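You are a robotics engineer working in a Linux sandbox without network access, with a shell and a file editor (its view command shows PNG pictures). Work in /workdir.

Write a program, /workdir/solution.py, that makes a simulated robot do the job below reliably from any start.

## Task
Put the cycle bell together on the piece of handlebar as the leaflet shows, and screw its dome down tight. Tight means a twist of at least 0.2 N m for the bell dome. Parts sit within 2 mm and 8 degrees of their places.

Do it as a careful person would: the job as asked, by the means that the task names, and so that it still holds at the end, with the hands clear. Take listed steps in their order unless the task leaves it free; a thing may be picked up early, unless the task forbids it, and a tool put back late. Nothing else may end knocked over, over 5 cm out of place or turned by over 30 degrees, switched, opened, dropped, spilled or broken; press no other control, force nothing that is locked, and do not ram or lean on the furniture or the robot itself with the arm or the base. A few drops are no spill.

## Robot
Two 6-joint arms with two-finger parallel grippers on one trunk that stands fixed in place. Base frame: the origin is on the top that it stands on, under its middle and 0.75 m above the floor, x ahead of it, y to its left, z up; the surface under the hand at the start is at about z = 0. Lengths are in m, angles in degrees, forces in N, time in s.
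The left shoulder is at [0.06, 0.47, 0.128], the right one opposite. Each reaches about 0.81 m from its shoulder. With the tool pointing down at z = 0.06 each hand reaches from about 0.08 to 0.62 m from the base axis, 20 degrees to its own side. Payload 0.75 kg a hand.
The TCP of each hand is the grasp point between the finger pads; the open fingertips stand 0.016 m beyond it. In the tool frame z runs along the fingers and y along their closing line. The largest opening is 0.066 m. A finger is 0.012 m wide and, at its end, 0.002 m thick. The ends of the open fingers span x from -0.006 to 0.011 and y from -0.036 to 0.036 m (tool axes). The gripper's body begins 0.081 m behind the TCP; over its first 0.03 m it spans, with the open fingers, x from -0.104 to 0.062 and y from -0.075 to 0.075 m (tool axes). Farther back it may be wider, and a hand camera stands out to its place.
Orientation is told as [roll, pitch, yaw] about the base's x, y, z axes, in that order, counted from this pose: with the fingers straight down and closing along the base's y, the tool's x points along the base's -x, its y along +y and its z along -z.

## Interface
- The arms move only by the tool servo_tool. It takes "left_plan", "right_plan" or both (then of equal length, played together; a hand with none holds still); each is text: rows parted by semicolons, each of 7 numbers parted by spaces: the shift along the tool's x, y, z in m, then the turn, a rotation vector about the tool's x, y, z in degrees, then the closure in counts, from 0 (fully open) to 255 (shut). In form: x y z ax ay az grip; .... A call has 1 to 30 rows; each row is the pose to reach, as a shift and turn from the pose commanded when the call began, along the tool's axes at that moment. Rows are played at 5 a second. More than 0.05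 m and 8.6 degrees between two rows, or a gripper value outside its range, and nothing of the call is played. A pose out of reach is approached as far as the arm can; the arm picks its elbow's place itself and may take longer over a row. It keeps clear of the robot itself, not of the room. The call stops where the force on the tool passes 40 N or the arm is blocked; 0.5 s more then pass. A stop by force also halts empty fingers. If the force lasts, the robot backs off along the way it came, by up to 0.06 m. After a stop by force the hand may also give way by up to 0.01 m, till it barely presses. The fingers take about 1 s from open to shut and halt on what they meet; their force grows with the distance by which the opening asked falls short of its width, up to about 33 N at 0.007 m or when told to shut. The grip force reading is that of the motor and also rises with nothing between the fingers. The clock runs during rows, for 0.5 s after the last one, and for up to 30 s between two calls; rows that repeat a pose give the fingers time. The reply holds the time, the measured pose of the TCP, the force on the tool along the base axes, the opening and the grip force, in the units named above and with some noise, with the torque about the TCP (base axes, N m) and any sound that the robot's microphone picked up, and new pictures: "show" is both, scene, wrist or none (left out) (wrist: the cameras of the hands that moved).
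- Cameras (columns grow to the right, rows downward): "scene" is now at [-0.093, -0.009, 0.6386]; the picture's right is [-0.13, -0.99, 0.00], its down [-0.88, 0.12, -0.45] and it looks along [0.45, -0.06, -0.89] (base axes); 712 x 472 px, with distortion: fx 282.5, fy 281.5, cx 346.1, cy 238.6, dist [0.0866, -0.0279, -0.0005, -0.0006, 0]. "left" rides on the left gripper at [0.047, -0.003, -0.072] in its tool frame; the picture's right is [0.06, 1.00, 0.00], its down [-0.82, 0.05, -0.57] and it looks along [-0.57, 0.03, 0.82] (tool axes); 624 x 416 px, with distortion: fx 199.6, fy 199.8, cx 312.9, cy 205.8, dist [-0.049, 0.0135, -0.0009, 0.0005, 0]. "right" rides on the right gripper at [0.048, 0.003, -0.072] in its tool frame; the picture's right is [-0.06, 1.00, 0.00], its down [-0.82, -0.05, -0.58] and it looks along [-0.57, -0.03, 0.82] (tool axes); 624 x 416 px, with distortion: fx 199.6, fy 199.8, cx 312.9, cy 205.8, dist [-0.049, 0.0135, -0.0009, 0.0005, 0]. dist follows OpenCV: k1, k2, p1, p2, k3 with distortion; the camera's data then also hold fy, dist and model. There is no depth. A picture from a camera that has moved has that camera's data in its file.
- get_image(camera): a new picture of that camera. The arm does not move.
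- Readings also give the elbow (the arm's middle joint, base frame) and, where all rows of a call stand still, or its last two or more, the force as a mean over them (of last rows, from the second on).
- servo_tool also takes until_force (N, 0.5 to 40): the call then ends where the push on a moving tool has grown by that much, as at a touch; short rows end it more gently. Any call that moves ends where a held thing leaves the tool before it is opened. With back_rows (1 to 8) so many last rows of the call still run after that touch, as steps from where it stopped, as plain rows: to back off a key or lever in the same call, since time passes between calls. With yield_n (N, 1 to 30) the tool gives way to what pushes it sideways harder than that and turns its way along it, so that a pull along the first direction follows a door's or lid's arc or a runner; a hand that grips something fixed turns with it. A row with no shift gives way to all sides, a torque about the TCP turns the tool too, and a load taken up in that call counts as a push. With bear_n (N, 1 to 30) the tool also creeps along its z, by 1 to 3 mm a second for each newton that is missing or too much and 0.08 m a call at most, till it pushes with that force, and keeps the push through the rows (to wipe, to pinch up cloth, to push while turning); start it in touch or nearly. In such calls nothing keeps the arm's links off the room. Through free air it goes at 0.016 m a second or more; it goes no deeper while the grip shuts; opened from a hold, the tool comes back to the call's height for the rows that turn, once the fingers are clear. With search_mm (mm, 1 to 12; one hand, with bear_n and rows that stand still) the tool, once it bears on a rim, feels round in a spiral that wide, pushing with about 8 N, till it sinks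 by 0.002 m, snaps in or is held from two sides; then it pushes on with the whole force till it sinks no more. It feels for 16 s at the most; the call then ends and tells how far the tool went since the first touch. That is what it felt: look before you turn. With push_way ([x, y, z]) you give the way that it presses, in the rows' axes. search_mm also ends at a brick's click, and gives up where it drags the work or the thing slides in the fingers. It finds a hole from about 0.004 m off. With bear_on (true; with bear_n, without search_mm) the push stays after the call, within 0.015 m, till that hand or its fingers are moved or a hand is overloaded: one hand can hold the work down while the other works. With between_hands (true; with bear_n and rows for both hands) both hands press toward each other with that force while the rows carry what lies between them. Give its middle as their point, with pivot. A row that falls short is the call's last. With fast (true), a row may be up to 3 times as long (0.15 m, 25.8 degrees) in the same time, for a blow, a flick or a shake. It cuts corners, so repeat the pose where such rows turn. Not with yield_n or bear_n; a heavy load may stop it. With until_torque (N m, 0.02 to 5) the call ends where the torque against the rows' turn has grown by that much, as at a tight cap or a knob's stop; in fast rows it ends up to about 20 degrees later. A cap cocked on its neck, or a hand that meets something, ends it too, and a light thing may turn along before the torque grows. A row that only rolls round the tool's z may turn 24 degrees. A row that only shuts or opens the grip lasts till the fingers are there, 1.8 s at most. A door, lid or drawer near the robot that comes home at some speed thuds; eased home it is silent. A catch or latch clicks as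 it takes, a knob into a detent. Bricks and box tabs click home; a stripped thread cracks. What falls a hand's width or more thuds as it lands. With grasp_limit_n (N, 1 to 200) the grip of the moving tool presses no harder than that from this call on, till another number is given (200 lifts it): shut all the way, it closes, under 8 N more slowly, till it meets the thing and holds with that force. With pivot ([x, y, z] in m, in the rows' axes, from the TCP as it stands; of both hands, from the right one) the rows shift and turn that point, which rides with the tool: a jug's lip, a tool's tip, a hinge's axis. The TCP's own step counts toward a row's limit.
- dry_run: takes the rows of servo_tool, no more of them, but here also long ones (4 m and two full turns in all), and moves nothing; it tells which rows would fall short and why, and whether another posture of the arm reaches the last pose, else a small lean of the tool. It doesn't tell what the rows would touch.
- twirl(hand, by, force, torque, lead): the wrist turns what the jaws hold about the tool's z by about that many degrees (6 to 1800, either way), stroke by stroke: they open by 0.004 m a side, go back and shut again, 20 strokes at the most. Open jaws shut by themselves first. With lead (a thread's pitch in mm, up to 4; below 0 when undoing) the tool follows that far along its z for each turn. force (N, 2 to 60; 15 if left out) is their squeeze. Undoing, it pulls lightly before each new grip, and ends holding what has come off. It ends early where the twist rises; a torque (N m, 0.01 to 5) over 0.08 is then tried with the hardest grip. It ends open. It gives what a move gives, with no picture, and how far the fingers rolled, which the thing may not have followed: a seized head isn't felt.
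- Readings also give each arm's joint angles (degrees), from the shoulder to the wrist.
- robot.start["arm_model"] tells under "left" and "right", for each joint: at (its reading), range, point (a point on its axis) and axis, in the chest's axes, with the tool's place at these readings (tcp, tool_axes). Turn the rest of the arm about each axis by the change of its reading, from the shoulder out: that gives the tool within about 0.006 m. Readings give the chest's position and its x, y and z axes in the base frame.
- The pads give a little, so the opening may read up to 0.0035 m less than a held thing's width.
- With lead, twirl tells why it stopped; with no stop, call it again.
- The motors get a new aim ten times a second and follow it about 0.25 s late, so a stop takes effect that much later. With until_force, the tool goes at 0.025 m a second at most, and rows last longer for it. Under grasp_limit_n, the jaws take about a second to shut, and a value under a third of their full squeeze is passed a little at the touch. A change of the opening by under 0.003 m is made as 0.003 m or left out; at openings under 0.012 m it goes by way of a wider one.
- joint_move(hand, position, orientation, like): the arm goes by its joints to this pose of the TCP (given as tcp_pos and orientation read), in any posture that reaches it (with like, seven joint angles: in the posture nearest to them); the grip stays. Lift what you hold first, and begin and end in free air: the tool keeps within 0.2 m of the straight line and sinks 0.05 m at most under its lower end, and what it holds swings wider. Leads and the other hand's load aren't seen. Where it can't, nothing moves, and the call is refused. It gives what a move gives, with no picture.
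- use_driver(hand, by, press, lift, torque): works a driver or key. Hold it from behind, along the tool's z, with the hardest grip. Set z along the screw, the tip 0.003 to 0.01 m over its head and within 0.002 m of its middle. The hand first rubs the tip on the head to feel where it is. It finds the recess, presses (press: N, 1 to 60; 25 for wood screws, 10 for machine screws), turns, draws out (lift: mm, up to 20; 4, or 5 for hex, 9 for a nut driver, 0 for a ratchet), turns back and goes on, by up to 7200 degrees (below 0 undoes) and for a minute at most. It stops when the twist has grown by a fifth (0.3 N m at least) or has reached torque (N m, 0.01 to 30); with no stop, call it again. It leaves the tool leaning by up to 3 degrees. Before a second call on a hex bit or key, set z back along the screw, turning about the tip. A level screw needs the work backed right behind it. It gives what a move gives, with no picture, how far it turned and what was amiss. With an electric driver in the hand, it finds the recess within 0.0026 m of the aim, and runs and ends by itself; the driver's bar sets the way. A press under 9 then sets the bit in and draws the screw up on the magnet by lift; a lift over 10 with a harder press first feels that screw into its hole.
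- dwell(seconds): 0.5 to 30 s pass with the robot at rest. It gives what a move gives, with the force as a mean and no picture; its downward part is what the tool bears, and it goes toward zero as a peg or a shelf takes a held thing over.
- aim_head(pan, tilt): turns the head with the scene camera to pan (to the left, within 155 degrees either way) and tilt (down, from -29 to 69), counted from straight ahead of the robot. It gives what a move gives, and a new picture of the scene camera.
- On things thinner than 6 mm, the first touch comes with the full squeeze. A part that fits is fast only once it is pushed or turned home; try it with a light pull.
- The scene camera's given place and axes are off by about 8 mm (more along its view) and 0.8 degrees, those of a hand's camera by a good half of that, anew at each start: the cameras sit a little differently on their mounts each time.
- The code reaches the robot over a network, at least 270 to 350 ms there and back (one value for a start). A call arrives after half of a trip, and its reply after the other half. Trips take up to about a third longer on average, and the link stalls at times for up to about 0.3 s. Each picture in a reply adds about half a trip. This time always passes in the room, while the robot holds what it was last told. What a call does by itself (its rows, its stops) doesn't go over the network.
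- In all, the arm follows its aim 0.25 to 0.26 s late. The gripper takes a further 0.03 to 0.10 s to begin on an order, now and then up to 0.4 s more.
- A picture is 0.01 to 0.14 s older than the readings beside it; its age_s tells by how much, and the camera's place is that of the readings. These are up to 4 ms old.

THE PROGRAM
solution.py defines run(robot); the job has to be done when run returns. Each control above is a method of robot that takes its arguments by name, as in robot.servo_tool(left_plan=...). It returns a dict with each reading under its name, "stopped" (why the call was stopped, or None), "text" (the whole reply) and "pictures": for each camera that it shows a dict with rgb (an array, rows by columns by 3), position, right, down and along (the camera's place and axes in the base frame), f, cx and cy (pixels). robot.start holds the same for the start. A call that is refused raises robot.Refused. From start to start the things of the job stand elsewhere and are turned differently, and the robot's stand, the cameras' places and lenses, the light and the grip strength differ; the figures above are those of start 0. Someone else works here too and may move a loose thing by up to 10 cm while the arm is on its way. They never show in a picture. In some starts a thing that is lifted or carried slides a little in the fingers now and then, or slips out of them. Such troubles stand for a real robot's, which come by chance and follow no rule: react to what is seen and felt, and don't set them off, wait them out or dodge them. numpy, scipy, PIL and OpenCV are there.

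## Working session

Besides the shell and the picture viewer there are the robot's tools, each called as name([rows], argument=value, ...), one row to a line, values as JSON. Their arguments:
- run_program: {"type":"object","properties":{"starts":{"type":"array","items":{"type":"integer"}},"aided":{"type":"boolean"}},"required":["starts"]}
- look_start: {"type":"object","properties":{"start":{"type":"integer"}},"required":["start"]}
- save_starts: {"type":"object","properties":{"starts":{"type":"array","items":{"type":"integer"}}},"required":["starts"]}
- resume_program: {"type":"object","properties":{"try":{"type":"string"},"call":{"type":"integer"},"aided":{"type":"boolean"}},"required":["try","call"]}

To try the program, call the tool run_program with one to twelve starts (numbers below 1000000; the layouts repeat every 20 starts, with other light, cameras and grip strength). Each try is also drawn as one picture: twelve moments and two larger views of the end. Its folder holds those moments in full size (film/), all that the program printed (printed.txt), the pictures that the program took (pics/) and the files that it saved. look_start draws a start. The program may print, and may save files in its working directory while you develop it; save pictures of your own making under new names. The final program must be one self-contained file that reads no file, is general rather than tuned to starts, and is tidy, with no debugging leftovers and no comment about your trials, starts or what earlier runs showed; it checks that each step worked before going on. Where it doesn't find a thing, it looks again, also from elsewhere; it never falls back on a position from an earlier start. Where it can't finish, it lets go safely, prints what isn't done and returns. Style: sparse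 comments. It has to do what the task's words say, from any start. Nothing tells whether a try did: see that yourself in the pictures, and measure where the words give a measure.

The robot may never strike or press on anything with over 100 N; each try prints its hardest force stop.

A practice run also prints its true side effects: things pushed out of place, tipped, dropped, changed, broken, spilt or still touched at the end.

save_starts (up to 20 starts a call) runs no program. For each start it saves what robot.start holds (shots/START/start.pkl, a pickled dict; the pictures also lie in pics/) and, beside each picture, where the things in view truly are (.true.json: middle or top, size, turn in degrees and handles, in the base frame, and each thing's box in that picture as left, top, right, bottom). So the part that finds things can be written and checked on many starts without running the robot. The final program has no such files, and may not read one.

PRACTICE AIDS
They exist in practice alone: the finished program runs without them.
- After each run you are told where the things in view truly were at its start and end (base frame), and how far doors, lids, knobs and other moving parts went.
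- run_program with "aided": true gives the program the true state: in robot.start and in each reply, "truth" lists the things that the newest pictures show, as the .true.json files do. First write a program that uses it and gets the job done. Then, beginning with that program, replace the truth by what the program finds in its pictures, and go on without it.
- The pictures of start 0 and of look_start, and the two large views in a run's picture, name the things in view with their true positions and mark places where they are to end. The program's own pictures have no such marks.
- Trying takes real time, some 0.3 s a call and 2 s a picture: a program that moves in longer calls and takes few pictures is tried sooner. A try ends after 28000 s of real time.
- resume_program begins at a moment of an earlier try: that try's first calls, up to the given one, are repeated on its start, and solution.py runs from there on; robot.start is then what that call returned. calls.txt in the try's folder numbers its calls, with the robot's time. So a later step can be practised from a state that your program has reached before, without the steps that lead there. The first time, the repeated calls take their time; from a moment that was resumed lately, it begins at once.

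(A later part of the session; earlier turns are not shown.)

```bash
cd /workdir && cat src/c_vision.py src/c_wfind.py
```

```text
# ---------------------------------------------------------------- fitting shapes to pictures

Fit = namedtuple("Fit", "pose quality seen information")


class Picture:
    """A picture with its lens, the camera's pose, and what is known to block the view."""

    def __init__(self, data):
        self.rgb = np.asarray(data["rgb"], np.float32)
        self.focal = np.array([data["f"], data.get("fy", data["f"])])
        self.centre = np.array([data["cx"], data["cy"]])
        self.dist = np.array(data.get("dist", np.zeros(5)), float)
        u, _, vt = np.linalg.svd(np.array([data["right"], data["down"], data["along"]]).T)
        self.camera = frame(u @ vt, np.array(data["position"]) * 1000)
        self.blocked = np.zeros(self.rgb.shape[:2], bool)

    def project(self, points):
        """Pixels of points given in the camera's frame."""
        z = np.maximum(points[..., 2], 1e-3)
        x, y = points[..., 0] / z, points[..., 1] / z
        k1, k2, p1, p2, k3 = self.dist
        r = np.minimum(x * x + y * y, 4)
        g = 1 + r * (k1 + r * (k2 + r * k3))
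        bent = [x * g + 2 * p1 * x * y + p2 * (r + 2 * x * x), y * g + p1 * (r + 2 * y * y) + 2 * p2 * x * y]
        return np.stack(bent, -1) * self.focal + self.centre

    def pixels(self, points):
        return self.project(apply(inv(self.camera), points))

    def rays(self, pixels):
        matrix = np.array([[self.focal[0], 0, self.centre[0]], [0, self.focal[1], self.centre[1]], [0, 0, 1]])
        flat = cv2.undistortPoints(np.asarray(pixels, float).reshape(-1, 1, 2), matrix, self.dist)[:, 0]
        return np.c_[flat, np.ones(len(flat))] @ self.camera[:3, :3].T

    def ground(self, pixels, z=0.):
        rays, eye = self.rays(pixels), self.camera[:3, 3]
        return eye + rays * ((z - eye[2]) / np.minimum(rays[:, 2:], -1e-3))

    def shows(self, points):
        local = apply(inv(self.camera), points)
        pixels = self.project(local)
        ok = (local[:, 2] > 15) & (abs(local[:, :2]) < 2 * local[:, 2:]).all(1)
        ok &= (pixels > 4).all(1) & (pixels < np.array(self.blocked.shape[::-1]) - 5).all(1)
        ok[ok] = ~self.blocked[tuple(np.round(pixels[ok, ::-1]).astype(int).T)]
        return ok

    def block_fingers(self, mount, width):
        mask = np.zeros(self.blocked.shape, np.uint8)
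        for side in (-1, 1):
            edge = self.project(apply(inv(mount), finger_corners(width, side)[[0, 1, 2, 3, 4, 5, 7]]))
            far = self.centre[0] + side * 900
            rest = [[edge[-1, 0], 900], [far, 900], [far, edge[0, 1] - 25], edge[0] + [side * 60, -8]]
            cv2.fillPoly(mask, [np.round(np.r_[edge, rest]).astype(np.int32)], 1)
        self.blocked = cv2.dilate(mask, cv2.getStructuringElement(cv2.MORPH_ELLIPSE, (5, 5))) > 0

    def outline(self, shape, pose, others=()):
        """The visible edge samples of a shape: indices, pixels and outward normals."""
        eye = self.camera[:3, 3]
        i, along, across = shape.visible(apply(inv(pose), eye))
        points = apply(pose, shape.points[i])
        ok = self.shows(points)
        for other, place in others:
            ok[ok] = ~other.hides(apply(inv(place), eye), apply(inv(place), points[ok]), shrink=-1.)
        i = i[ok]
        pixels, ahead, beside = [self.pixels(apply(pose, shape.points[i] + .1 * d)) for d in (0, along[ok], across[ok])]
        normals = unit(ahead - pixels)[:, ::-1] * [1, -1]
        return i, pixels, normals * np.sign((normals * (beside - pixels)).sum(1))[:, None]

    def contrast(self, shape, i, pixels, normals, reach):
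        """Each sample's edge strength at offsets along its normal."""
        offsets = np.arange(-reach - 1.5, reach + 1.6, .5)
        grid = pixels[:, None] + offsets[:, None] * normals[:, None]
        along = (normals[:, ::-1] * [-.8, .8])[:, None]
        colours = sum(cv2.remap(self.rgb, (grid + k * along).astype(np.float32), None, cv2.INTER_CUBIC,
                                borderMode=cv2.BORDER_REPLICATE) for k in (-1, 0, 1)) / 3
        v = (colours * shape.cue[i, None]).sum(2)
        step = (v[:, :-4] + v[:, 1:-3] - v[:, 3:-1] - v[:, 4:]) / 2
        return offsets[2:-2], np.where(shape.signed[i, None] > 0, step, abs(step))

    def match(self, shape, pose, reach, others=()):
        """Edges found near those of a shape: indices, pixels, normals and weights (0 where none is found)."""
        i, pixels, normals = self.outline(shape, pose, others)
        if not len(i):
            return i, pixels, normals, np.zeros(0)
        offsets, step = self.contrast(shape, i, pixels, normals, reach)
        inner = step[:, 1:-1]
        peak = (inner >= step[:, :-2]) & (inner > step[:, 2:]) & (inner > 4)
        best = np.where(peak, np.sqrt(abs(inner)) / (1 + (offsets[1:-1] / reach) ** 2), 0).argmax(1)
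        rows = np.arange(len(i))
        a, b, c = [step[rows, best + k] for k in range(3)]
        shift = (offsets[best + 1] + .25 * (a - c) / np.minimum(a - 2 * b + c, -1e-6)) * peak[rows, best]
        return i, pixels + shift[:, None] * normals, normals, shape.weight[i] * b * b / (b * b + 100) * peak[rows, best]

    def best_shift(self, shape, pose, reach, others=()):
        """The shift in pixels at which a shape's outline agrees best with the picture, and how well."""
        i, pixels, normals = self.outline(shape, pose, others)
        if len(i) < 12:
            return np.zeros(2), 0.
        offsets, step = self.contrast(shape, i, pixels, normals, int(reach * 1.5))
        shifts = np.mgrid[-reach:reach + 1, -reach:reach + 1].reshape(2, -1).T
        k = np.clip(np.round((shifts @ normals.T - offsets[0]) * 2).astype(int), 0, len(offsets) - 1)
        score = np.tanh(step / 15)[np.arange(len(i)), k] @ shape.weight[i] / shape.weight[i].sum()
        return shifts[score.argmax()], score.max()

    def lined_up(self, shape, pose, reach, others=()):
        """The pose moved level to where the shape's outline agrees best with the picture, and how well it does."""
        shift, score = self.best_shift(shape, pose, reach, others)
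        point = apply(pose, shape.middle)
        return frame(None, self.ground(self.pixels(point) + shift, point[2])[0] - point) @ pose, score

    def fit(self, shape, guess, sigma, reaches=(4, 3, 2, 2), others=(), start=None, axes=None):
        """The pose that fits the edges best, given a guess and its spread (or covariance) along its own or the given axes."""
        axes = guess if axes is None else axes
        local = inv(axes) @ guess
        x = np.zeros(6) if start is None else untwist(inv(axes) @ start @ inv(local))
        prior = np.linalg.inv(sigma if np.ndim(sigma) == 2 else np.diag(np.square(sigma)))
        for reach in reaches:
            i, pixels, normals, weights = self.match(shape, axes @ twist(x) @ local, reach, others)
            if np.count_nonzero(weights) < 8:
                return Fit(guess, 0., 0., np.zeros((6, 6)))

            def misses(v):
                return ((self.pixels(apply(axes @ twist(v) @ local, shape.points[i])) - pixels) * normals).sum(1)

            slopes = np.array([(misses(x + .01 * e) - misses(x)) / .01 for e in np.eye(6)]).T
            for _ in range(3):
                miss = misses(x)
                weighted = slopes.T * weights / (1 + (5 * miss / reach) ** 2)
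                x = x - np.linalg.solve(weighted @ slopes + prior, weighted @ miss + prior @ x)
        seen = shape.weight[i].sum()
        return Fit(axes @ twist(x) @ local, weights @ (abs(misses(x)) < .8) / seen, seen, weighted @ slopes)


# ---------------------------------------------------------------- finding things

CELL = 2.
GRID = np.moveaxis(np.mgrid[-80:720:CELL, -440:440:CELL], 0, -1)
# What a fallen part may lie on: its height, and its half size about the stand's middle.
SUPPORTS = (0, None), (3.8, (30, 74)), (FLOOR + 2, (30, 30))
ROBOT = [(MAST, at()), (MAST_FOOT, at()), (SHOULDER, at(60, 470)), (SHOULDER, at(60, -470))]


def ramp(v, low, high):
    return np.clip((v - low) / (high - low), 0, 1).astype(np.float32)


def cells(points):
    return np.round((points[..., 1::-1] - GRID[0, 0, ::-1]) / CELL).astype(np.int32)


def average(values, polygon, yaw=0.):
    """The mean of a map over a polygon laid on each of its cells."""
    corners = (polygon @ turn(z=yaw)[:2, :2].T)[:, ::-1] / CELL
    r = int(abs(corners).max()) + 1
    kernel = cv2.fillPoly(np.zeros((2 * r + 1, 2 * r + 1), np.float32), [np.round(corners + r).astype(np.int32)], 1)
    return cv2.filter2D(values, -1, kernel / kernel.sum(), borderType=cv2.BORDER_CONSTANT)


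class TopView:
    """A picture laid flat at the height z, as maps of how each place differs in colour from the wood."""

    def __init__(self, picture, z=0.):
        self.picture, self.z, self.eye = picture, z, picture.camera[:3, 3]
        points = np.dstack([GRID, np.full(GRID.shape[:2], z)])
        self.free = picture.shows(points.reshape(-1, 3)).reshape(GRID.shape[:2])
        self.free &= np.linalg.norm(points - self.eye, axis=2) < 3 * (self.eye[2] - z)
        logs = np.log(cv2.remap(picture.rgb, picture.pixels(points).astype(np.float32), None, cv2.INTER_LINEAR) + 6)
        self.hide(ROBOT)
        warm = self.free & (logs[..., 0] - logs[..., 2] > .5) & (logs[..., 0] - logs[..., 1] < .6)
        logs -= np.median(logs[warm], 0) if warm.sum() > 500 else np.log([130, 98, 65])
        light, red, blue = logs.mean(2), logs[..., 0] - logs[..., 1], logs @ [-.5, -.5, 1]
        around = cv2.medianBlur(np.uint8(255 * ramp(light, -2, 2)), 41) / 255 * 4 - 2
        self.maps = {"red": ramp(red, .08, .2) * ramp(logs @ [1, -2, 1], .25, .55), "blue": ramp(blue, .6, .9), "vivid": ramp(blue, 1.05, 1.4),
                     "pale": ramp(blue, .12, .28) * ramp(-blue, -.85, -.6) * ramp(light, -.6, -.2),
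                     "white": ramp(blue, .12, .28) * ramp(light, 0, .4),
                     "wood": ramp(-np.hypot(red, blue), -.22, -.1),
                     "dark": ramp(around - light, .3, .8) * ramp(-red, -.15, -.03) * ramp(-blue, -.9, -.7),
                     "brass": ramp(-blue, .05, .2) * ramp(-red, -.2, -.1) * ramp(light - around, -.5, -.1)}

    def hide(self, things, margin=3):
        mask = np.zeros(self.free.shape, np.uint8)
        for shape, pose in things:
            for _, _, corners in shape.solids:
                view = apply(pose, corners) - self.eye
                shadow = self.eye + view * np.minimum((self.z - self.eye[2]) / np.minimum(view[:, 2:], -1e-3), 8)
                hull = cv2.convexHull(cells(shadow))
                cv2.polylines(cv2.fillConvexPoly(mask, hull, 1), [hull], True, 1, margin)
        self.free &= mask == 0

    def __getitem__(self, colour):
        return self.maps[colour] * self.free

    def peaks(self, score, least, apart, most):
        score, found = score * self.free, []
        while len(found) < most and score.max() > least:
            found.append((GRID[np.unravel_index(score.argmax(), score.shape)], score.max()))
            score[np.linalg.norm(GRID - found[-1][0], axis=2) < apart] = 0
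        return found

    def leaflet(self):
        """The leaflet's front edge: a long white band with wood before it."""
        found = []
        for yaw in range(-30, 31, 2):
            white = average(self["white"], box(2, 16, -210, 210), yaw)
            score = white - average(self["white"], box(-16, -2, -210, 210), yaw) + white * average(self["wood"], box(-40, -4, -210, 210), yaw)
            found += [(value, at(*spot, 0, yaw)) for spot, value in self.peaks(score, .8, 0, 1)]
        return max(found, key=lambda f: f[0])[1] if found else None

    def stand(self):
        fits = []
        for spot, _ in self.peaks(average(self["blue"], box(-28, 28, -72, 72)), .15, 80, 2):
            fits.append(search(self.picture, STAND, [at(*spot, 0, yaw) for yaw in range(-40, 41, 5)], 36))
        return max(fits, key=lambda f: f.quality, default=None)

    def spots(self, part, fallen=False):
        """Places where the colours suit a part, with how well they do."""
        score = average(self[part.colour], circle(part.radius))
        if part is STRIKER:
            dark = average(self["dark"], circle(10))
            score = 4 * np.sqrt(abs(score * dark)) * average(self["wood"], circle(40))
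            if fallen:
                score = np.maximum(score, dark - average(self["dark"], circle(28)))
        elif part is BRIDGE and fallen:
            score = np.maximum(average(self["vivid"], circle(8)), score - average(self["blue"], circle(20)))
        elif part.colour == "pale":
            score = 1.8 * (score - average(self["pale"], circle(part.radius * 1.5)))
        return self.peaks(score * (2 if part is LEVER else 1), .1, 1.5 * part.radius + 10, 4 + 2 * fallen)

    def fits(self, part, others, stand=None):
        """A part fitted at each place that has its colours, with a mark for how likely it is there.
        With the stand's pose given, the part is one that fell: it may lie tipped, or on the stand."""
        found = []
        for spot, colour in self.spots(part, stand is not None):
            fits = lying(self.picture, part, np.r_[spot, self.z], others, stand)
            fit = max(fits, key=evidence)
            found.append((fit.quality * min(1, colour / .7) * min(1, fit.seen / 35), part, fit))
        return found


def evidence(fit):
    return fit.seen * (fit.quality - .2)


def level_axes(shape, pose):
    return frame(None, apply(pose, shape.middle))


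def search(picture, shape, guesses, spread, others=()):
    """The best fit of a shape that lies within spread of one of several guesses."""
    distance = np.linalg.norm(apply(guesses[0], shape.middle) - picture.camera[:3, 3])
    reach = int(np.clip(spread * picture.focal[0] / distance, 3, 30))
    starts = sorted([picture.lined_up(shape, guess, reach, others) for guess in guesses], key=lambda t: -t[1])
    fits = [picture.fit(shape, start, (15, 15, .3, .1, .1, 10), (3, 2, 2, 2), others, axes=level_axes(shape, start)) for start, _ in starts[:3]]
    return max(fits, key=lambda f: f.quality)


def lying(picture, part, point, others, stand=None):
    """Fits of a part that is seen toward a point: upright on the table or, given the stand, in each way that it may lie."""
    fits = []
    for level, reach in SUPPORTS if stand is not None else SUPPORTS[:1]:
        for rest in part.rests if stand is not None else part.rests[:1]:
            spot = picture.ground(picture.pixels(point), level + part.centre(rest)[2])[0]
            if reach is None or (abs(apply(inv(stand), spot)[:2]) < reach).all():
                fits.append(search(picture, part.shape, [at(*spot[:2], level) @ pose for pose in part.headings(rest, 12)], 14, others))
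    return fits


def identify(pictures, part, point, others, stand):
    """The pose of a fallen part that suits several pictures best: resting flat or, if much likelier, leaning on something."""
    found = []
    for k, first in enumerate(pictures):
        for start in lying(first, part, point, others, stand):
            for sigma, trust in (((3, 3, 1, .5, .5, 5), 1.), ((3, 3, 4, 15, 15, 8), .8)):
                pose, spread, fits = start.pose, np.diag(np.square(sigma)), []
                for picture in pictures[k:] + pictures[:k]:
                    fits.append(picture.fit(part.shape, pose, spread, (5, 4, 3, 2, 2), others, axes=level_axes(part.shape, pose)))
                    pose = fits[-1].pose
                    spread = np.linalg.inv(np.linalg.inv(spread) + fits[-1].information) + np.diag([1, 1, 1, 1, 1, 1.])
                found.append((trust * sum(map(evidence, fits)), min(f.quality for f in fits), pose))
    return max(found, key=lambda f: f[0])[1:]


def survey(picture, parts, others, fallen=(), stand=None):
    """Where a picture shows the parts: marks and poses for each, the likeliest first."""
    view = TopView(picture, 6.)
    view.hide([thing for thing in others if thing[0] is LEAFLET])
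    fits = [f for part in parts if part in fallen for f in view.fits(part, others, stand)]
    view.hide(others)
    fits += [f for part in parts if part not in fallen for f in view.fits(part, others)]
    found, taken = {part: [] for part in parts}, []
    for mark, part, fit in sorted(fits, key=lambda f: -f[0]):
        middle = part.centre(fit.pose)
        if mark > .15 and all(np.linalg.norm(middle - place) > .8 * max(radius, part.radius) for place, radius in taken):
            if not found[part]:
                taken.append((middle, part.radius))
            found[part].append((mark, fit.pose))
    return found
```

```bash
cd /workdir && cat src/d_arm.py src/e_plan.py src/f_load.py
```

```text
# ---------------------------------------------------------------- arms

OPENINGS = [0, 9.9, 18.9, 34.9, 49.9, 65.6], [255, 220, 180, 120, 60, 0]
WIDE = 65.6
# How far each joint trails its command, at first guess.
BACKLASH = np.array([.16, .7, .3, .12, .2, .18])


class Trouble(Exception):
    """A step did not work."""


def nominal_mount(hand):
    x = np.array([.06 * SIDE[hand], .9982, 0])
    z = np.array([-.574, .0345 * SIDE[hand], .8182])
    z = unit(z - x * (x @ z))
    return frame(np.array([x, np.cross(z, x), z]).T, [47.5, -2.8 * SIDE[hand], -72])


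def between(a, b, step, angle=7.):
    """Evenly spaced poses on the straight way from a (left out) to b."""
    move = untwist(inv(a) @ b)
    n = int(max(1, np.ceil(np.linalg.norm(move[:3]) / step), np.ceil(np.linalg.norm(move[3:]) / angle)))
    return [a @ twist(move * (k + 1) / n) for k in range(n)]


class Arm:
    """One arm, moved in true poses: it allows for joint offsets and friction, and knows its camera's mount."""

    def __init__(self, robot, hand):
        self.robot, self.hand = robot, hand
        self.mount = nominal_mount(hand)
        self.offsets, self.base = np.zeros(6), np.eye(4)
        self.stand, self.sightings = None, []
        self.grip = 0
        self.lead = np.c_[np.zeros(6), BACKLASH]
        self.doubt = np.array([np.diag([1, (b / 2) ** 2]) for b in BACKLASH])
        self.read(robot.start)
        self.forget_aim()

    def read(self, reply):
        self.reply = reply
        angles = Rotation.from_euler("xyz", reply[self.hand + "_orientation"], degrees=True)
        self.joints = inverse(self.hand, frame(angles.as_matrix(), np.array(reply[self.hand + "_tcp_pos"]) * 1000) @ DOWN)
        self.width = reply[self.hand + "_width"] * 1000
        self.bears = reply[self.hand + "_wrist_force"][2] > 5
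        self.torque = reply[self.hand + "_wrist_torque"][2]
        return reply

    def forget_aim(self):
        """After a call that moved the commanded pose by itself, takes it to be where the tool is."""
        self.aim = self.joints.copy()
        self.doubt[:, 0, 0] += BACKLASH ** 2

    def pose(self, joints):
        return self.base @ forward(self.hand, joints + self.offsets)

    @property
    def tool(self):
        return self.pose(self.joints)

    def solve(self, pose):
        return inverse(self.hand, inv(self.base) @ pose) - self.offsets

    def heading(self, point):
        return np.degrees(np.arctan2(*(point - shoulder(self.hand))[1::-1]))

    def play(self, aims, look=False, hold=1, **options):
        """Commands a series of joint angles; tells whether all of it was played."""
        poses = [forward(self.hand, self.aim)]
        for aim in aims:
            poses += between(poses[-1], forward(self.hand, aim), 45, 8)
        poses += poses[-1:] * hold
        while len(poses) > 1:
            rows = [untwist(inv(poses[0]) @ pose) for pose in poses[1:21]]
            poses = poses[len(rows):]
            plan = ";".join("%.6f %.6f %.6f %.4f %.4f %.4f %d" % (*row[:3] / 1000, *row[3:], self.grip) for row in rows)
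            show = "wrist" if look and len(poses) == 1 else "none"
            reply = self.read(self.robot.servo_tool(**{self.hand + "_plan": plan}, show=show, **options))
            if reply["stopped"] or "out of reach" in reply["text"]:
                self.forget_aim()
                return False
        self.aim = np.array(aims[-1])
        return True

    def follow(self, path, look=False, touch=False):
        """Goes through a series of joint angles, leading each joint by its backlash."""
        before = q = self.joints
        lead, run, aims = self.aim - q, np.zeros(6), []
        for target in path:
            step, q = target - q, target
            run = np.where(step * run < 0, step, run + step)
            edge = self.lead[:, 0] + np.sign(run) * self.lead[:, 1] * np.where(abs(run) < .3, .85, 1)
            lead = lead + (edge - lead) * np.clip(abs(step) / .04, 0, 1) * (np.sign(run) * (edge - lead) > 0)
            aims.append(q + lead)
        done = self.play(aims, look)
        if done and not touch and not self.bears:
            self.learn_backlash(run, self.joints - before)
        return done

    def learn_backlash(self, asked, moved):
        """A Kalman filter for each joint on the middle and the half width of its dead band."""
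        for j in range(6):
            self.doubt[j] += np.diag([.0003, .0001]) * (1 + abs(moved[1:3]).sum())
            way = np.array([1, np.sign(asked[j])])
            miss = self.aim[j] - self.joints[j] - way @ self.lead[j]
            if abs(asked[j]) > 1 or moved[j] * way[1] > .1 or miss * way[1] > 0:
                gain = self.doubt[j] @ way / (way @ self.doubt[j] @ way + .15 ** 2)
                self.lead[j] += gain * miss
                self.doubt[j] -= np.outer(gain, way @ self.doubt[j])
        self.lead[:, 1] = np.clip(self.lead[:, 1], BACKLASH / 4, BACKLASH * 2)

    def line(self, a, b, step):
        return [self.solve(pose) for pose in between(a, b, step)]

    def move(self, pose, step=20, look=False, touch=False):
        return self.follow(self.line(self.tool, pose, step), look, touch)

    def relax(self, press=0.):
        """Aims at where the arm stands, or by press below it."""
        return self.play([inverse(self.hand, raised(forward(self.hand, self.joints + self.lead[:, 0]), -press))])

    def open(self, width, look=False):
        self.grip = round(np.interp(width, *OPENINGS))
        return self.play([self.aim], look)

    def shut(self, force=200, look=False):
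        self.grip = 255
        return self.play([self.aim], look, grasp_limit_n=force)

    def roll(self, to, step, **options):
        """Turns the last joint alone; tells whether it got there."""
        while abs(to - self.aim[5]) > .01:
            by = np.clip(to - self.aim[5], -170, 170)
            rows = np.linspace(0, by, int(min(30, np.ceil(abs(by) / step))) + 1)[1:]
            plan = ";".join("0 0 0 0 0 %.3f %d" % (row, self.grip) for row in rows)
            if self.read(self.robot.servo_tool(**{self.hand + "_plan": plan}, show="none", **options))["stopped"]:
                self.forget_aim()
                return False
            self.aim[5] += by
        return True

    def within_reach(self, pose, pull=0):
        """The pose drawn toward the shoulder by pull, and farther if the arm would be stretched."""
        inward = unit((shoulder(self.hand) - pose[:3, 3]) * [1, 1, 0])
        while self.solve(at(*inward * pull) @ pose)[2] < JOINT_LOW[2] + 3 and pull < 300:
            pull += 4
        return at(*inward * pull) @ pose

    def picture(self):
        """The hand camera's picture from where the arm stands now."""
        if self.hand not in self.reply.get("pictures", {}):
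            self.reply = {**self.reply, "pictures": self.robot.get_image(camera=self.hand)["pictures"]}
        picture = Picture(self.reply["pictures"][self.hand])
        picture.camera = self.tool @ self.mount
        picture.block_fingers(self.mount, self.width)
        return picture

    def calibrate_mount(self):
        """Finds how the camera sits on the hand from its view of the fingers at three openings."""
        information, pull = np.diag(1 / np.array([3, 3, 4, .45, .45, .45]) ** 2), np.zeros(6)
        nominal = nominal_mount(self.hand)
        # The fingers are fitted in the camera's frame, so that their pose errs as the mount does.
        for width in (14, 36, WIDE):
            self.open(width, look=True)
            picture = self.picture()
            picture.camera, picture.blocked = np.eye(4), picture.blocked & False
            fingers = finger_shape(self.width).moved(inv(nominal))
            guess = twist(np.linalg.solve(information, pull))
            if not pull.any():
                guess = at(*picture.best_shift(fingers, guess, 22)[0] * .35)
            fit = picture.fit(fingers, np.eye(4), [3, 3, 4, .45, .45, .45], (10, 8, 6, 4, 3, 2, 2), start=guess)
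            if fit.quality > .4:
                information += fit.information
                pull += fit.information @ untwist(fit.pose)
        if not pull.any():
            raise Trouble("the %s camera does not show its fingers" % self.hand)
        self.mount = nominal @ inv(twist(np.linalg.solve(information, pull)))

    def learn(self, picture, fit, known=None):
        """Refits the joint offsets to all sightings of the stand, whose place may be known from the other arm."""
        spread = np.linalg.inv(fit.information + np.eye(6) * 1e-3) + np.diag([.4, .4, .4, .1, .1, .1]) ** 2
        self.sightings.append((self.joints, self.mount @ inv(picture.camera) @ fit.pose, np.linalg.cholesky(np.linalg.inv(spread)).T))

        def misses(x):
            stand = inv(at(x[6], x[7], 0, x[8]))
            return np.concatenate([x[:6] / 1.5] + [weight @ untwist(stand @ forward(self.hand, q + x[:6]) @ seen)
                                                   for q, seen, weight in self.sightings])

        x = least_squares(misses, np.r_[self.offsets, fit.pose[:2, 3], yaw_of(fit.pose)], loss="soft_l1", f_scale=2).x
        shift = np.mean([forward(self.hand, q) - forward(self.hand, q + x[:6]) for q, _, _ in self.sightings], 0)[:2, 3]
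        self.offsets, self.base = x[:6], at(*(shift if known is None else known[:2, 3] - x[6:8]))
        self.stand = self.base @ at(x[6], x[7], 0, x[8])


# ---------------------------------------------------------------- planning

NO_WAY = 100.
# How much wider than a part the fingers are opened to take it, and to let it go.
SPARES, SPARE_TO_LET_GO = (14, 8), 5

Thing = namedtuple("Thing", "shape pose margin")
# A hold on a part at a pose: what it costs, the tool's pose and the opening.
Option = namedtuple("Option", "cost pose tool opening")
Way = namedtuple("Way", "cost arm hold start end")
NOWHERE = Way(NO_WAY, None, None, None, None)


class Hold:
    """The tool's pose on a part, leaning about the line on which the fingers close."""

    def __init__(self, grip, lean):
        self.grip, self.lean = grip, lean
        self.pose = at(*grip[:4]) @ frame(turn(y=lean)) @ at(z=-grip.bite) @ DOWN @ frame(None, -TIP)
        sight = unit(apply(self.pose, nominal_mount("left")[:3, 3]) - grip[:3])
        # To line a part up over its pin the camera has to look down on it.
        self.blindness = max(0, np.degrees(np.arccos(sight[2])) - 42) / 4
        self.mounts = abs(lean) <= 36 and not grip.handle
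        self.failures = 0


@lru_cache(None)
def holds_on(part):
    holds = [Hold(grip, lean) for grip in part.grips for lean in range(-180, 180, 12)]
    return [hold for hold in holds if part.shape.distance(apply(hold.pose, gripper_points(hold.grip.width + 3))) > 0]


def crowding(points, things):
    """A cost for how near the points come to things."""
    cost = 0.
    for shape, pose, margin in things:
        floor = min(0, margin - 2)
        distance = shape.distance(apply(inv(pose), points))
        cost += NO_WAY if distance < floor else 10 * (max(0, margin - distance) / (margin - floor)) ** 2
    return cost


def strain(arm, *poses):
    room = min(slack(arm.solve(pose)) for pose in poses)
    return NO_WAY if room < 2 else max(0, 10 - room) / 8


def option(arm, hold, pose, things, spares, rise):
    """What it takes to hold a part at a pose; the tool is raised a little where the fingers would meet the table."""
    tool = pose @ hold.pose
    lean, slant = np.degrees([np.arccos(np.clip(-tool[2, 2], -1, 1)), np.arcsin(min(1, abs(tool[2, 1])))])
    cost = NO_WAY if lean > 56 or slant > 30 else strain(arm, tool, raised(tool, rise))
    best = Option(NO_WAY, pose, tool, 0)
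    for k, spare in enumerate(spares if cost < NO_WAY else ()):
        opening = min(hold.grip.width + spare, WIDE)
        local = gripper_points(round(opening))
        points = apply(tool, local)
        lift = max(0, .3 - (points[:, 2] - 3 * (local[:, 2] < -60)).min())
        crowded = crowding(points + [0, 0, lift], things) if lift < 4 else NO_WAY
        total = cost + crowded + k + lift / 2 + lean / 24 + (slant / 15) ** 2 + abs(arm.solve(tool)[5]) / 500
        best = min(best, Option(total, pose, raised(tool, lift), opening), key=lambda o: o.cost)
        if crowded < 1:
            break
    return best


def options(arm, part, pose, things, holds, spares=SPARES, rise=20):
    """For each hold that is possible, its best option among the poses that look the same."""
    found = {}
    for hold in holds:
        best = min((option(arm, hold, pose @ twin, things, spares, rise) for twin in part.twins), key=lambda o: o.cost)
        if best.cost < NO_WAY:
            found[hold] = best._replace(cost=best.cost + hold.grip.cost + hold.failures)
    return found


def best_way(arm, starts, ends):
    ways = [Way(starts[hold].cost + ends[hold].cost, arm, hold, starts[hold], ends[hold]) for hold in starts if hold in ends]
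    return cheapest(ways)


def cheapest(ways):
    return min(ways, key=lambda way: way.cost, default=NOWHERE)


def shortlist(found, part, pose, count=8):
    """The cheapest of the holds in found that come from above when the part is at pose."""
    upright = [hold for hold in found if any((pose @ twin @ hold.pose)[2, 2] < -.55 and abs((pose @ twin @ hold.pose)[2, 1]) < .3
                                            for twin in part.twins)]
    return sorted(upright, key=lambda hold: found[hold].cost)[:count]


def turns_to_stand(pose):
    """How many times a part has to be set down before it is upright."""
    return int(tilt_of(pose) > 20) + int(tilt_of(pose) > 125)


def route(arm, target, points, things):
    """Joint angles on a way to the target that keeps the points (in the tool's frame) clear of things."""
    def risk(path, near, floor):
        worst = 0.
        for q in path:
            swept = apply(arm.pose(q), points)
            worst = max(worst, crowding(swept, near) + max(0, floor - swept[:, 2].min()) + NO_WAY * (slack(q) < -3))
        return worst

    def way_up(end, height):
        lowest = apply(end, points)[:, 2].min()
        # On the way up a thing may be as near as it is at the start.
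        near = [thing._replace(margin=min(thing.margin, thing.shape.distance(apply(inv(thing.pose) @ end, points)) - 1)) for thing in things]
        rise, ways = max(0, height - lowest), []
        for k, pose in enumerate((raised(end, rise), backed(end, rise / max(.5, -end[2, 2])))):
            for pull in (0, 50, 120):
                high = arm.within_reach(pose, pull)
                cost = risk(arm.line(end, high, 8), near, min(lowest - 1, 10)) + risk([arm.solve(high)], wide, 0) / 2
                ways.append((cost + pull / 100 + k / 10, high))
                if cost < .1 and len(ways) == 1:
                    return ways[0]
        return min(ways, key=lambda way: way[0])

    wide = [thing._replace(margin=min(thing.margin + 14, 39)) for thing in things]
    best = np.inf, None
    for height in (20, 45, 70, 100, 125, 160):
        if height / 200 > best[0]:
            break
        (up, a), (down, b) = way_up(arm.tool, height), way_up(target, height)
        qa, qb = arm.solve(a), arm.solve(b)
        across = list(np.linspace(qa, qb, int(max(abs(qb - qa).max() / 7, gap(a, b) / 20)) + 2))
        path = arm.line(arm.tool, a, 15) + across + [qb] + arm.line(b, target, 12)
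        best = min(best, (height / 200 + up + down + risk(across, wide, 15), path), key=lambda b: b[0])
    if best[0] >= NO_WAY:
        raise Trouble("the %s hand has no clear way" % arm.hand)
    return best[1]


# ---------------------------------------------------------------- a part in the fingers

class Load:
    def __init__(self, arm, part, hold, pose):
        self.arm, self.part, self.hold = arm, part, hold
        self.held = inv(arm.tool) @ pose
        self.held[1, 3] -= self.contact[1]
        self.settled, self.quality = self.held, 0.

    @property
    def pose(self):
        return self.arm.tool @ self.held

    @property
    def contact(self):
        """The middle of the grip, from the fingertips along the tool's axes."""
        return apply(self.held, self.hold.grip[:3]) - TIP

    @property
    def is_held(self):
        return self.arm.grip == 255 and self.arm.width > 1.5

    def tool_for(self, pose):
        return pose @ inv(self.held)

    def points(self):
        return np.r_[gripper_points(round(self.arm.width)), apply(self.held, self.part.shape.skin)]

    def look(self, first=False):
        """Sees how the part sits in the fingers now, also if it has slid."""
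        if not self.is_held or abs(self.arm.width - self.hold.grip.width + 1) > 3.5:
            raise Trouble("the %s is not properly in the fingers" % self.part.name)
        tool, picture, shape = self.arm.tool, self.arm.picture(), self.part.shape
        pads, guess = tool @ frame(None, TIP - [0, 0, 3]), tool @ self.settled
        fit = picture.fit(shape, guess, (1.2, .5, 1.5, 1.5, 2.5, 5) if first else (.7, .4, .7, .7, 1.5, 3), axes=pads)
        slides = [np.zeros(6)] + [sign * v for v in np.diag([3., 0, 3, 0, 14, 12])[[0, 2, 4, 5]] for sign in (-1, 1)]
        if fit.quality < .35:
            slides += [2 * v for v in slides[1:]]
        slid = max([picture.fit(shape, guess, (3, .5, 2, 1.5, 10, 12), (6, 4, 3, 2, 2), start=pads @ twist(v) @ inv(pads) @ guess, axes=pads)
                    for v in slides], key=evidence)
        note("   held", untwist(inv(pads) @ fit.pose @ inv(guess) @ pads), fit.quality, "loose", untwist(inv(pads) @ slid.pose @ inv(guess) @ pads), slid.quality)
        has_slid = slid.quality > max(.3, fit.quality * 1.15 + .05) and slid.seen > .6 * fit.seen
        note("   SLID") if has_slid else None
        fit = slid if has_slid else fit
        self.held, self.quality = inv(tool) @ fit.pose, fit.quality
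        if has_slid or first:
            self.settled = self.held
```

```bash
cd /workdir && cat src/g_table.py
```

```text
# ---------------------------------------------------------------- knowing the table and moving over it

HEAD_AIMS = (0, 58), (-20, 50), (20, 50), (0, 68)
SPINS = 0, 90, -90, 180, 45, -45, 135, -135


class Table:
    def __init__(self, robot):
        self.robot = robot
        self.arms = [Arm(robot, hand) for hand in SIDE]
        self.stand = self.leaflet = None
        self.scene_shift = np.zeros(3)
        # Loose things have places in the base frame, seated ones in the stand's.
        self.places, self.seated = {}, {}
        self.fallen, self.misleading = set(), []

    def stand_for(self, arm):
        return self.stand if arm is None or arm.stand is None else arm.stand

    def fixtures(self, stand, but=None):
        return [(STAND, stand)] + [(part.shape, stand @ pose) for part, pose in self.seated.items() if part is not but]

    def obstacles(self, arm, but=None, near=7):
        return ([Thing(*thing, near) for thing in self.fixtures(self.stand_for(arm), but)]
                + [Thing(*thing, 15) for thing in ROBOT] + [Thing(LEAFLET, self.leaflet, 25)]
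                + [Thing(part.shape, pose, max(near, 8)) for part, pose in self.places.items() if part is not but])

    def nearest_arm(self, point):
        return min(self.arms, key=lambda arm: np.linalg.norm(point - shoulder(arm.hand)) + 60 * (arm.stand is None))

    # ------------------------------------------------------------ moving

    def travel(self, arm, target, load=None, look=True, but=None):
        points = load.points() if load else gripper_points(round(arm.width))
        if not arm.follow(route(arm, target, points, self.obstacles(arm, load.part if load else but)), look):
            raise Trouble("the %s hand was stopped on its way" % arm.hand)

    def park(self, arm):
        home = at(345, 370 * SIDE[arm.hand], 225) @ DOWN
        if self.stand is None:
            arm.move(home, 35)
        elif gap(arm.tool, home) > 40:
            self.travel(arm, home, look=False)

    def viewpoints(self, arm, point, distance, spins=SPINS, clear=True):
        """Poses from which the tool points at a point, the most upright first."""
        things = self.obstacles(arm, near=16)
        for lean, spin in [(lean, spin) for lean in range(0, 60, 10) for spin in spins]:
            pose = at(*point, arm.heading(point)) @ frame(turn(y=-lean)) @ at(0, 0, distance + lean / 2, spin) @ DOWN
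            ends = apply(inv(self.stand_for(arm)), [(pose @ arm.mount)[:3, 3], point])
            if strain(arm, pose, raised(pose, 10)) < 1 and crowding(apply(pose, gripper_points(66)), things) < 1:
                if not (clear and STAND.hides(ends[0], ends[1:], shrink=1.)[0]):
                    yield pose

    def look_at(self, arm, point, distances, spins=SPINS, clear=True):
        """A picture from the first viewpoint that can be reached, if any."""
        view = next((view for distance in distances for view in self.viewpoints(arm, point, distance, spins, clear)), None)
        if view is not None:
            self.travel(arm, view)
            return arm.picture()

    def take_turn(self, arm):
        """Parks the other arm; on its first turn, an arm learns its own errors from views of the stand."""
        other = self.arms[arm is self.arms[0]]
        self.park(other)
        if len(arm.sightings) >= 3:
            return
        if arm.stand is None:
            self.park(arm)
            arm.calibrate_mount()
        for distance, spin in ((125, 0), (95, 70), (95, -70), (90, 0), (110, 35), (110, -35), (140, 0)):
            guess = self.stand_for(arm)
            picture = self.look_at(arm, guess[:3, 3] + [0, 0, 40], [distance], [spin], False) if len(arm.sightings) < 4 else None
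            if picture is None:
                continue
            others = self.fixtures(guess)[1:] if len(arm.sightings) > 1 else []
            start = search(picture, STAND, [guess @ at(yaw=yaw) for yaw in (-6, -3, 0, 3, 6)], 36, others).pose
            fit = picture.fit(STAND, guess, (15, 15, 10, 4, 4, 4), (8, 6, 4, 3, 2, 2), others, start)
            note("  calib", arm.hand, untwist(inv(guess) @ fit.pose), fit.quality, fit.seen)
            if fit.quality > .45:
                arm.learn(picture, fit, other.stand)
                shift = arm.stand[:3, 3] - self.stand[:3, 3]
                self.scene_shift += shift
                self.stand, self.leaflet = at(*shift) @ self.stand, at(*shift) @ self.leaflet
                self.places = {part: at(*shift) @ pose for part, pose in self.places.items()}
        if len(arm.sightings) < 3:
            raise Trouble("the %s camera does not show the stand" % arm.hand)
        note("  stand", arm.stand[:2, 3], yaw_of(arm.stand), "offsets", arm.offsets, "base", arm.base[:2, 3])

    # ------------------------------------------------------------ looking

    def scene(self, aim):
        picture = Picture(self.robot.aim_head(pan=aim[0], tilt=aim[1])["pictures"]["scene"])
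        picture.camera[:3, 3] += self.scene_shift
        return picture

    def find_stand(self):
        for arm in self.arms:
            self.park(arm)
        for aim in HEAD_AIMS:
            view = TopView(self.scene(aim))
            self.leaflet = view.leaflet()
            if self.leaflet is not None:
                view.hide([(LEAFLET, self.leaflet)], 7)
                fit = view.stand()
                if fit is not None and fit.quality > .4:
                    self.stand = at(*fit.pose[:2, 3], 0, yaw_of(fit.pose))
                    return
        raise Trouble("the stand and the leaflet were not found")

    def note_places(self, picture, arm=None, sought=None):
        """Takes the places of the loose things from a picture; tells whether it shows the one sought."""
        stand, shown = self.stand_for(arm), []
        loose = [part for part in (*PARTS, REST) if part not in self.seated]
        for part, found in survey(picture, loose, self.fixtures(stand) + [(LEAFLET, self.leaflet)], self.fallen, stand).items():
            for mark, pose in found:
                moved = gap(pose, self.places[part]) if part in self.places else np.inf
                least = .17 if arm is None or moved < 30 else .25 if part is sought else .5
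                if mark > least and not any(p is part and (by is arm or by is not None) and gap(pose, place) < 15 for p, by, place in self.misleading):
                    note("  sees", part.name, mark, pose[:3, 3], yaw_of(pose), tilt_of(pose), "moved", moved) if moved > 3 or part is sought else None
                    self.places[part] = pose
                    shown.append(part)
                    break
        return sought in shown

    def scan(self, part, aim=HEAD_AIMS[0]):
        for arm in self.arms:
            self.park(arm)
        picture = self.scene(aim)
        leaflet = TopView(picture).leaflet()
        self.leaflet = self.leaflet if leaflet is None else leaflet
        return self.note_places(picture, sought=part)

    def glance(self, part, x, y):
        point = np.array([x, y, 0])
        arm = self.nearest_arm(point)
        self.take_turn(arm)
        arm.open(WIDE)
        picture = self.look_at(arm, point, (125, 160), clear=False)
        return picture is not None and self.note_places(picture, arm, part)

    def seek(self, part, near=None):
        """Looks for a part where it fell, with the head's camera, then with the hands' about the stand and all over."""
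        if near is not None and self.glance(part, *near[:2]) or self.scan(part) or part in self.places:
            return
        spots = [apply(self.stand, (x, y, 0))[:2] for x, y in ((90, 0), (-50, 0), (70, -90), (70, 90))]
        spots += [(x, y) for y in (-60, -220, 60, 220) for x in (130, 280, 430)]
        if not any(self.glance(part, *spot) for spot in spots) and not any(self.scan(part, aim) for aim in HEAD_AIMS[1:]):
            self.fallen.add(part)
            self.misleading = []
            raise Trouble("the %s was not found" % part.name)

    def examine(self, part):
        """Finds how a part lies from close views on two sides."""
        point = part.centre(self.places[part])
        arm = self.nearest_arm(point)
        self.take_turn(arm)
        arm.open(WIDE)
        picture = self.look_at(arm, part.centre(self.places[part]), (100, 130))
        pictures, sides = [], []
        if picture is not None and self.note_places(picture, arm, part):
            point = part.centre(self.places[part])
            for view in (view for distance in (50, 75, 100) for view in self.viewpoints(arm, point, distance)):
                side = unit((view @ arm.mount)[:3, 3] - point)
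                if len(sides) < 2 and all(side @ other < .88 for other in sides):
                    self.travel(arm, view)
                    pictures.append(arm.picture())
                    sides.append(side)
        quality, pose = identify(pictures or [picture], part, point, self.fixtures(arm.stand), arm.stand) if picture else (0, None)
        note("  examined", len(pictures), quality, *([pose[:3, 3], yaw_of(pose), tilt_of(pose), part.lowest(pose)] if picture else []))
        if quality < .33:
            self.misleading.append((part, arm if pictures else None, self.places.pop(part)))
            raise Trouble("the %s is not where it was seen" % part.name)
        self.places[part] = pose

    def sight(self, arm, load=None):
        """The stand's pose as the hand's camera sees it now."""
        others = self.fixtures(arm.stand)[1:] + ([(load.part.shape, load.pose)] if load else [])
        picture = arm.picture()
        fit = picture.fit(STAND, arm.stand, (1, 1, 1, .3, .3, .3), (4, 3, 2, 2), others)
        if fit.quality < .55:
            start = picture.lined_up(STAND, arm.stand, 14, others)[0]
            fit = max(fit, picture.fit(STAND, arm.stand, (4, 4, 3, 1, 1, 1), (6, 4, 3, 2, 2), others, start), key=lambda f: f.quality)
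        note("   sight", untwist(inv(arm.stand) @ fit.pose), fit.quality, fit.seen)
        if fit.quality < .3:
            raise Trouble("the stand is not where it was")
        return fit.pose

    def refit(self, arm, part, pose, reach):
        picture, others = arm.picture(), self.fixtures(arm.stand)
        start = picture.lined_up(part.shape, pose, reach, others)[0]
        tilt = .3 if tilt_of(pose) < 1 else 2
        fit = picture.fit(part.shape, pose, (3, 3, 1.3, tilt, tilt, 5), (4, 3, 2, 2), others, start, level_axes(part.shape, pose))
        note("  refit", (fit.pose - pose)[:3, 3], wrap(yaw_of(fit.pose) - yaw_of(pose)), fit.quality, "at", fit.pose[:3, 3])
        if fit.quality < .3:
            raise Trouble("the %s has moved" % part.name)
        return fit.pose
```

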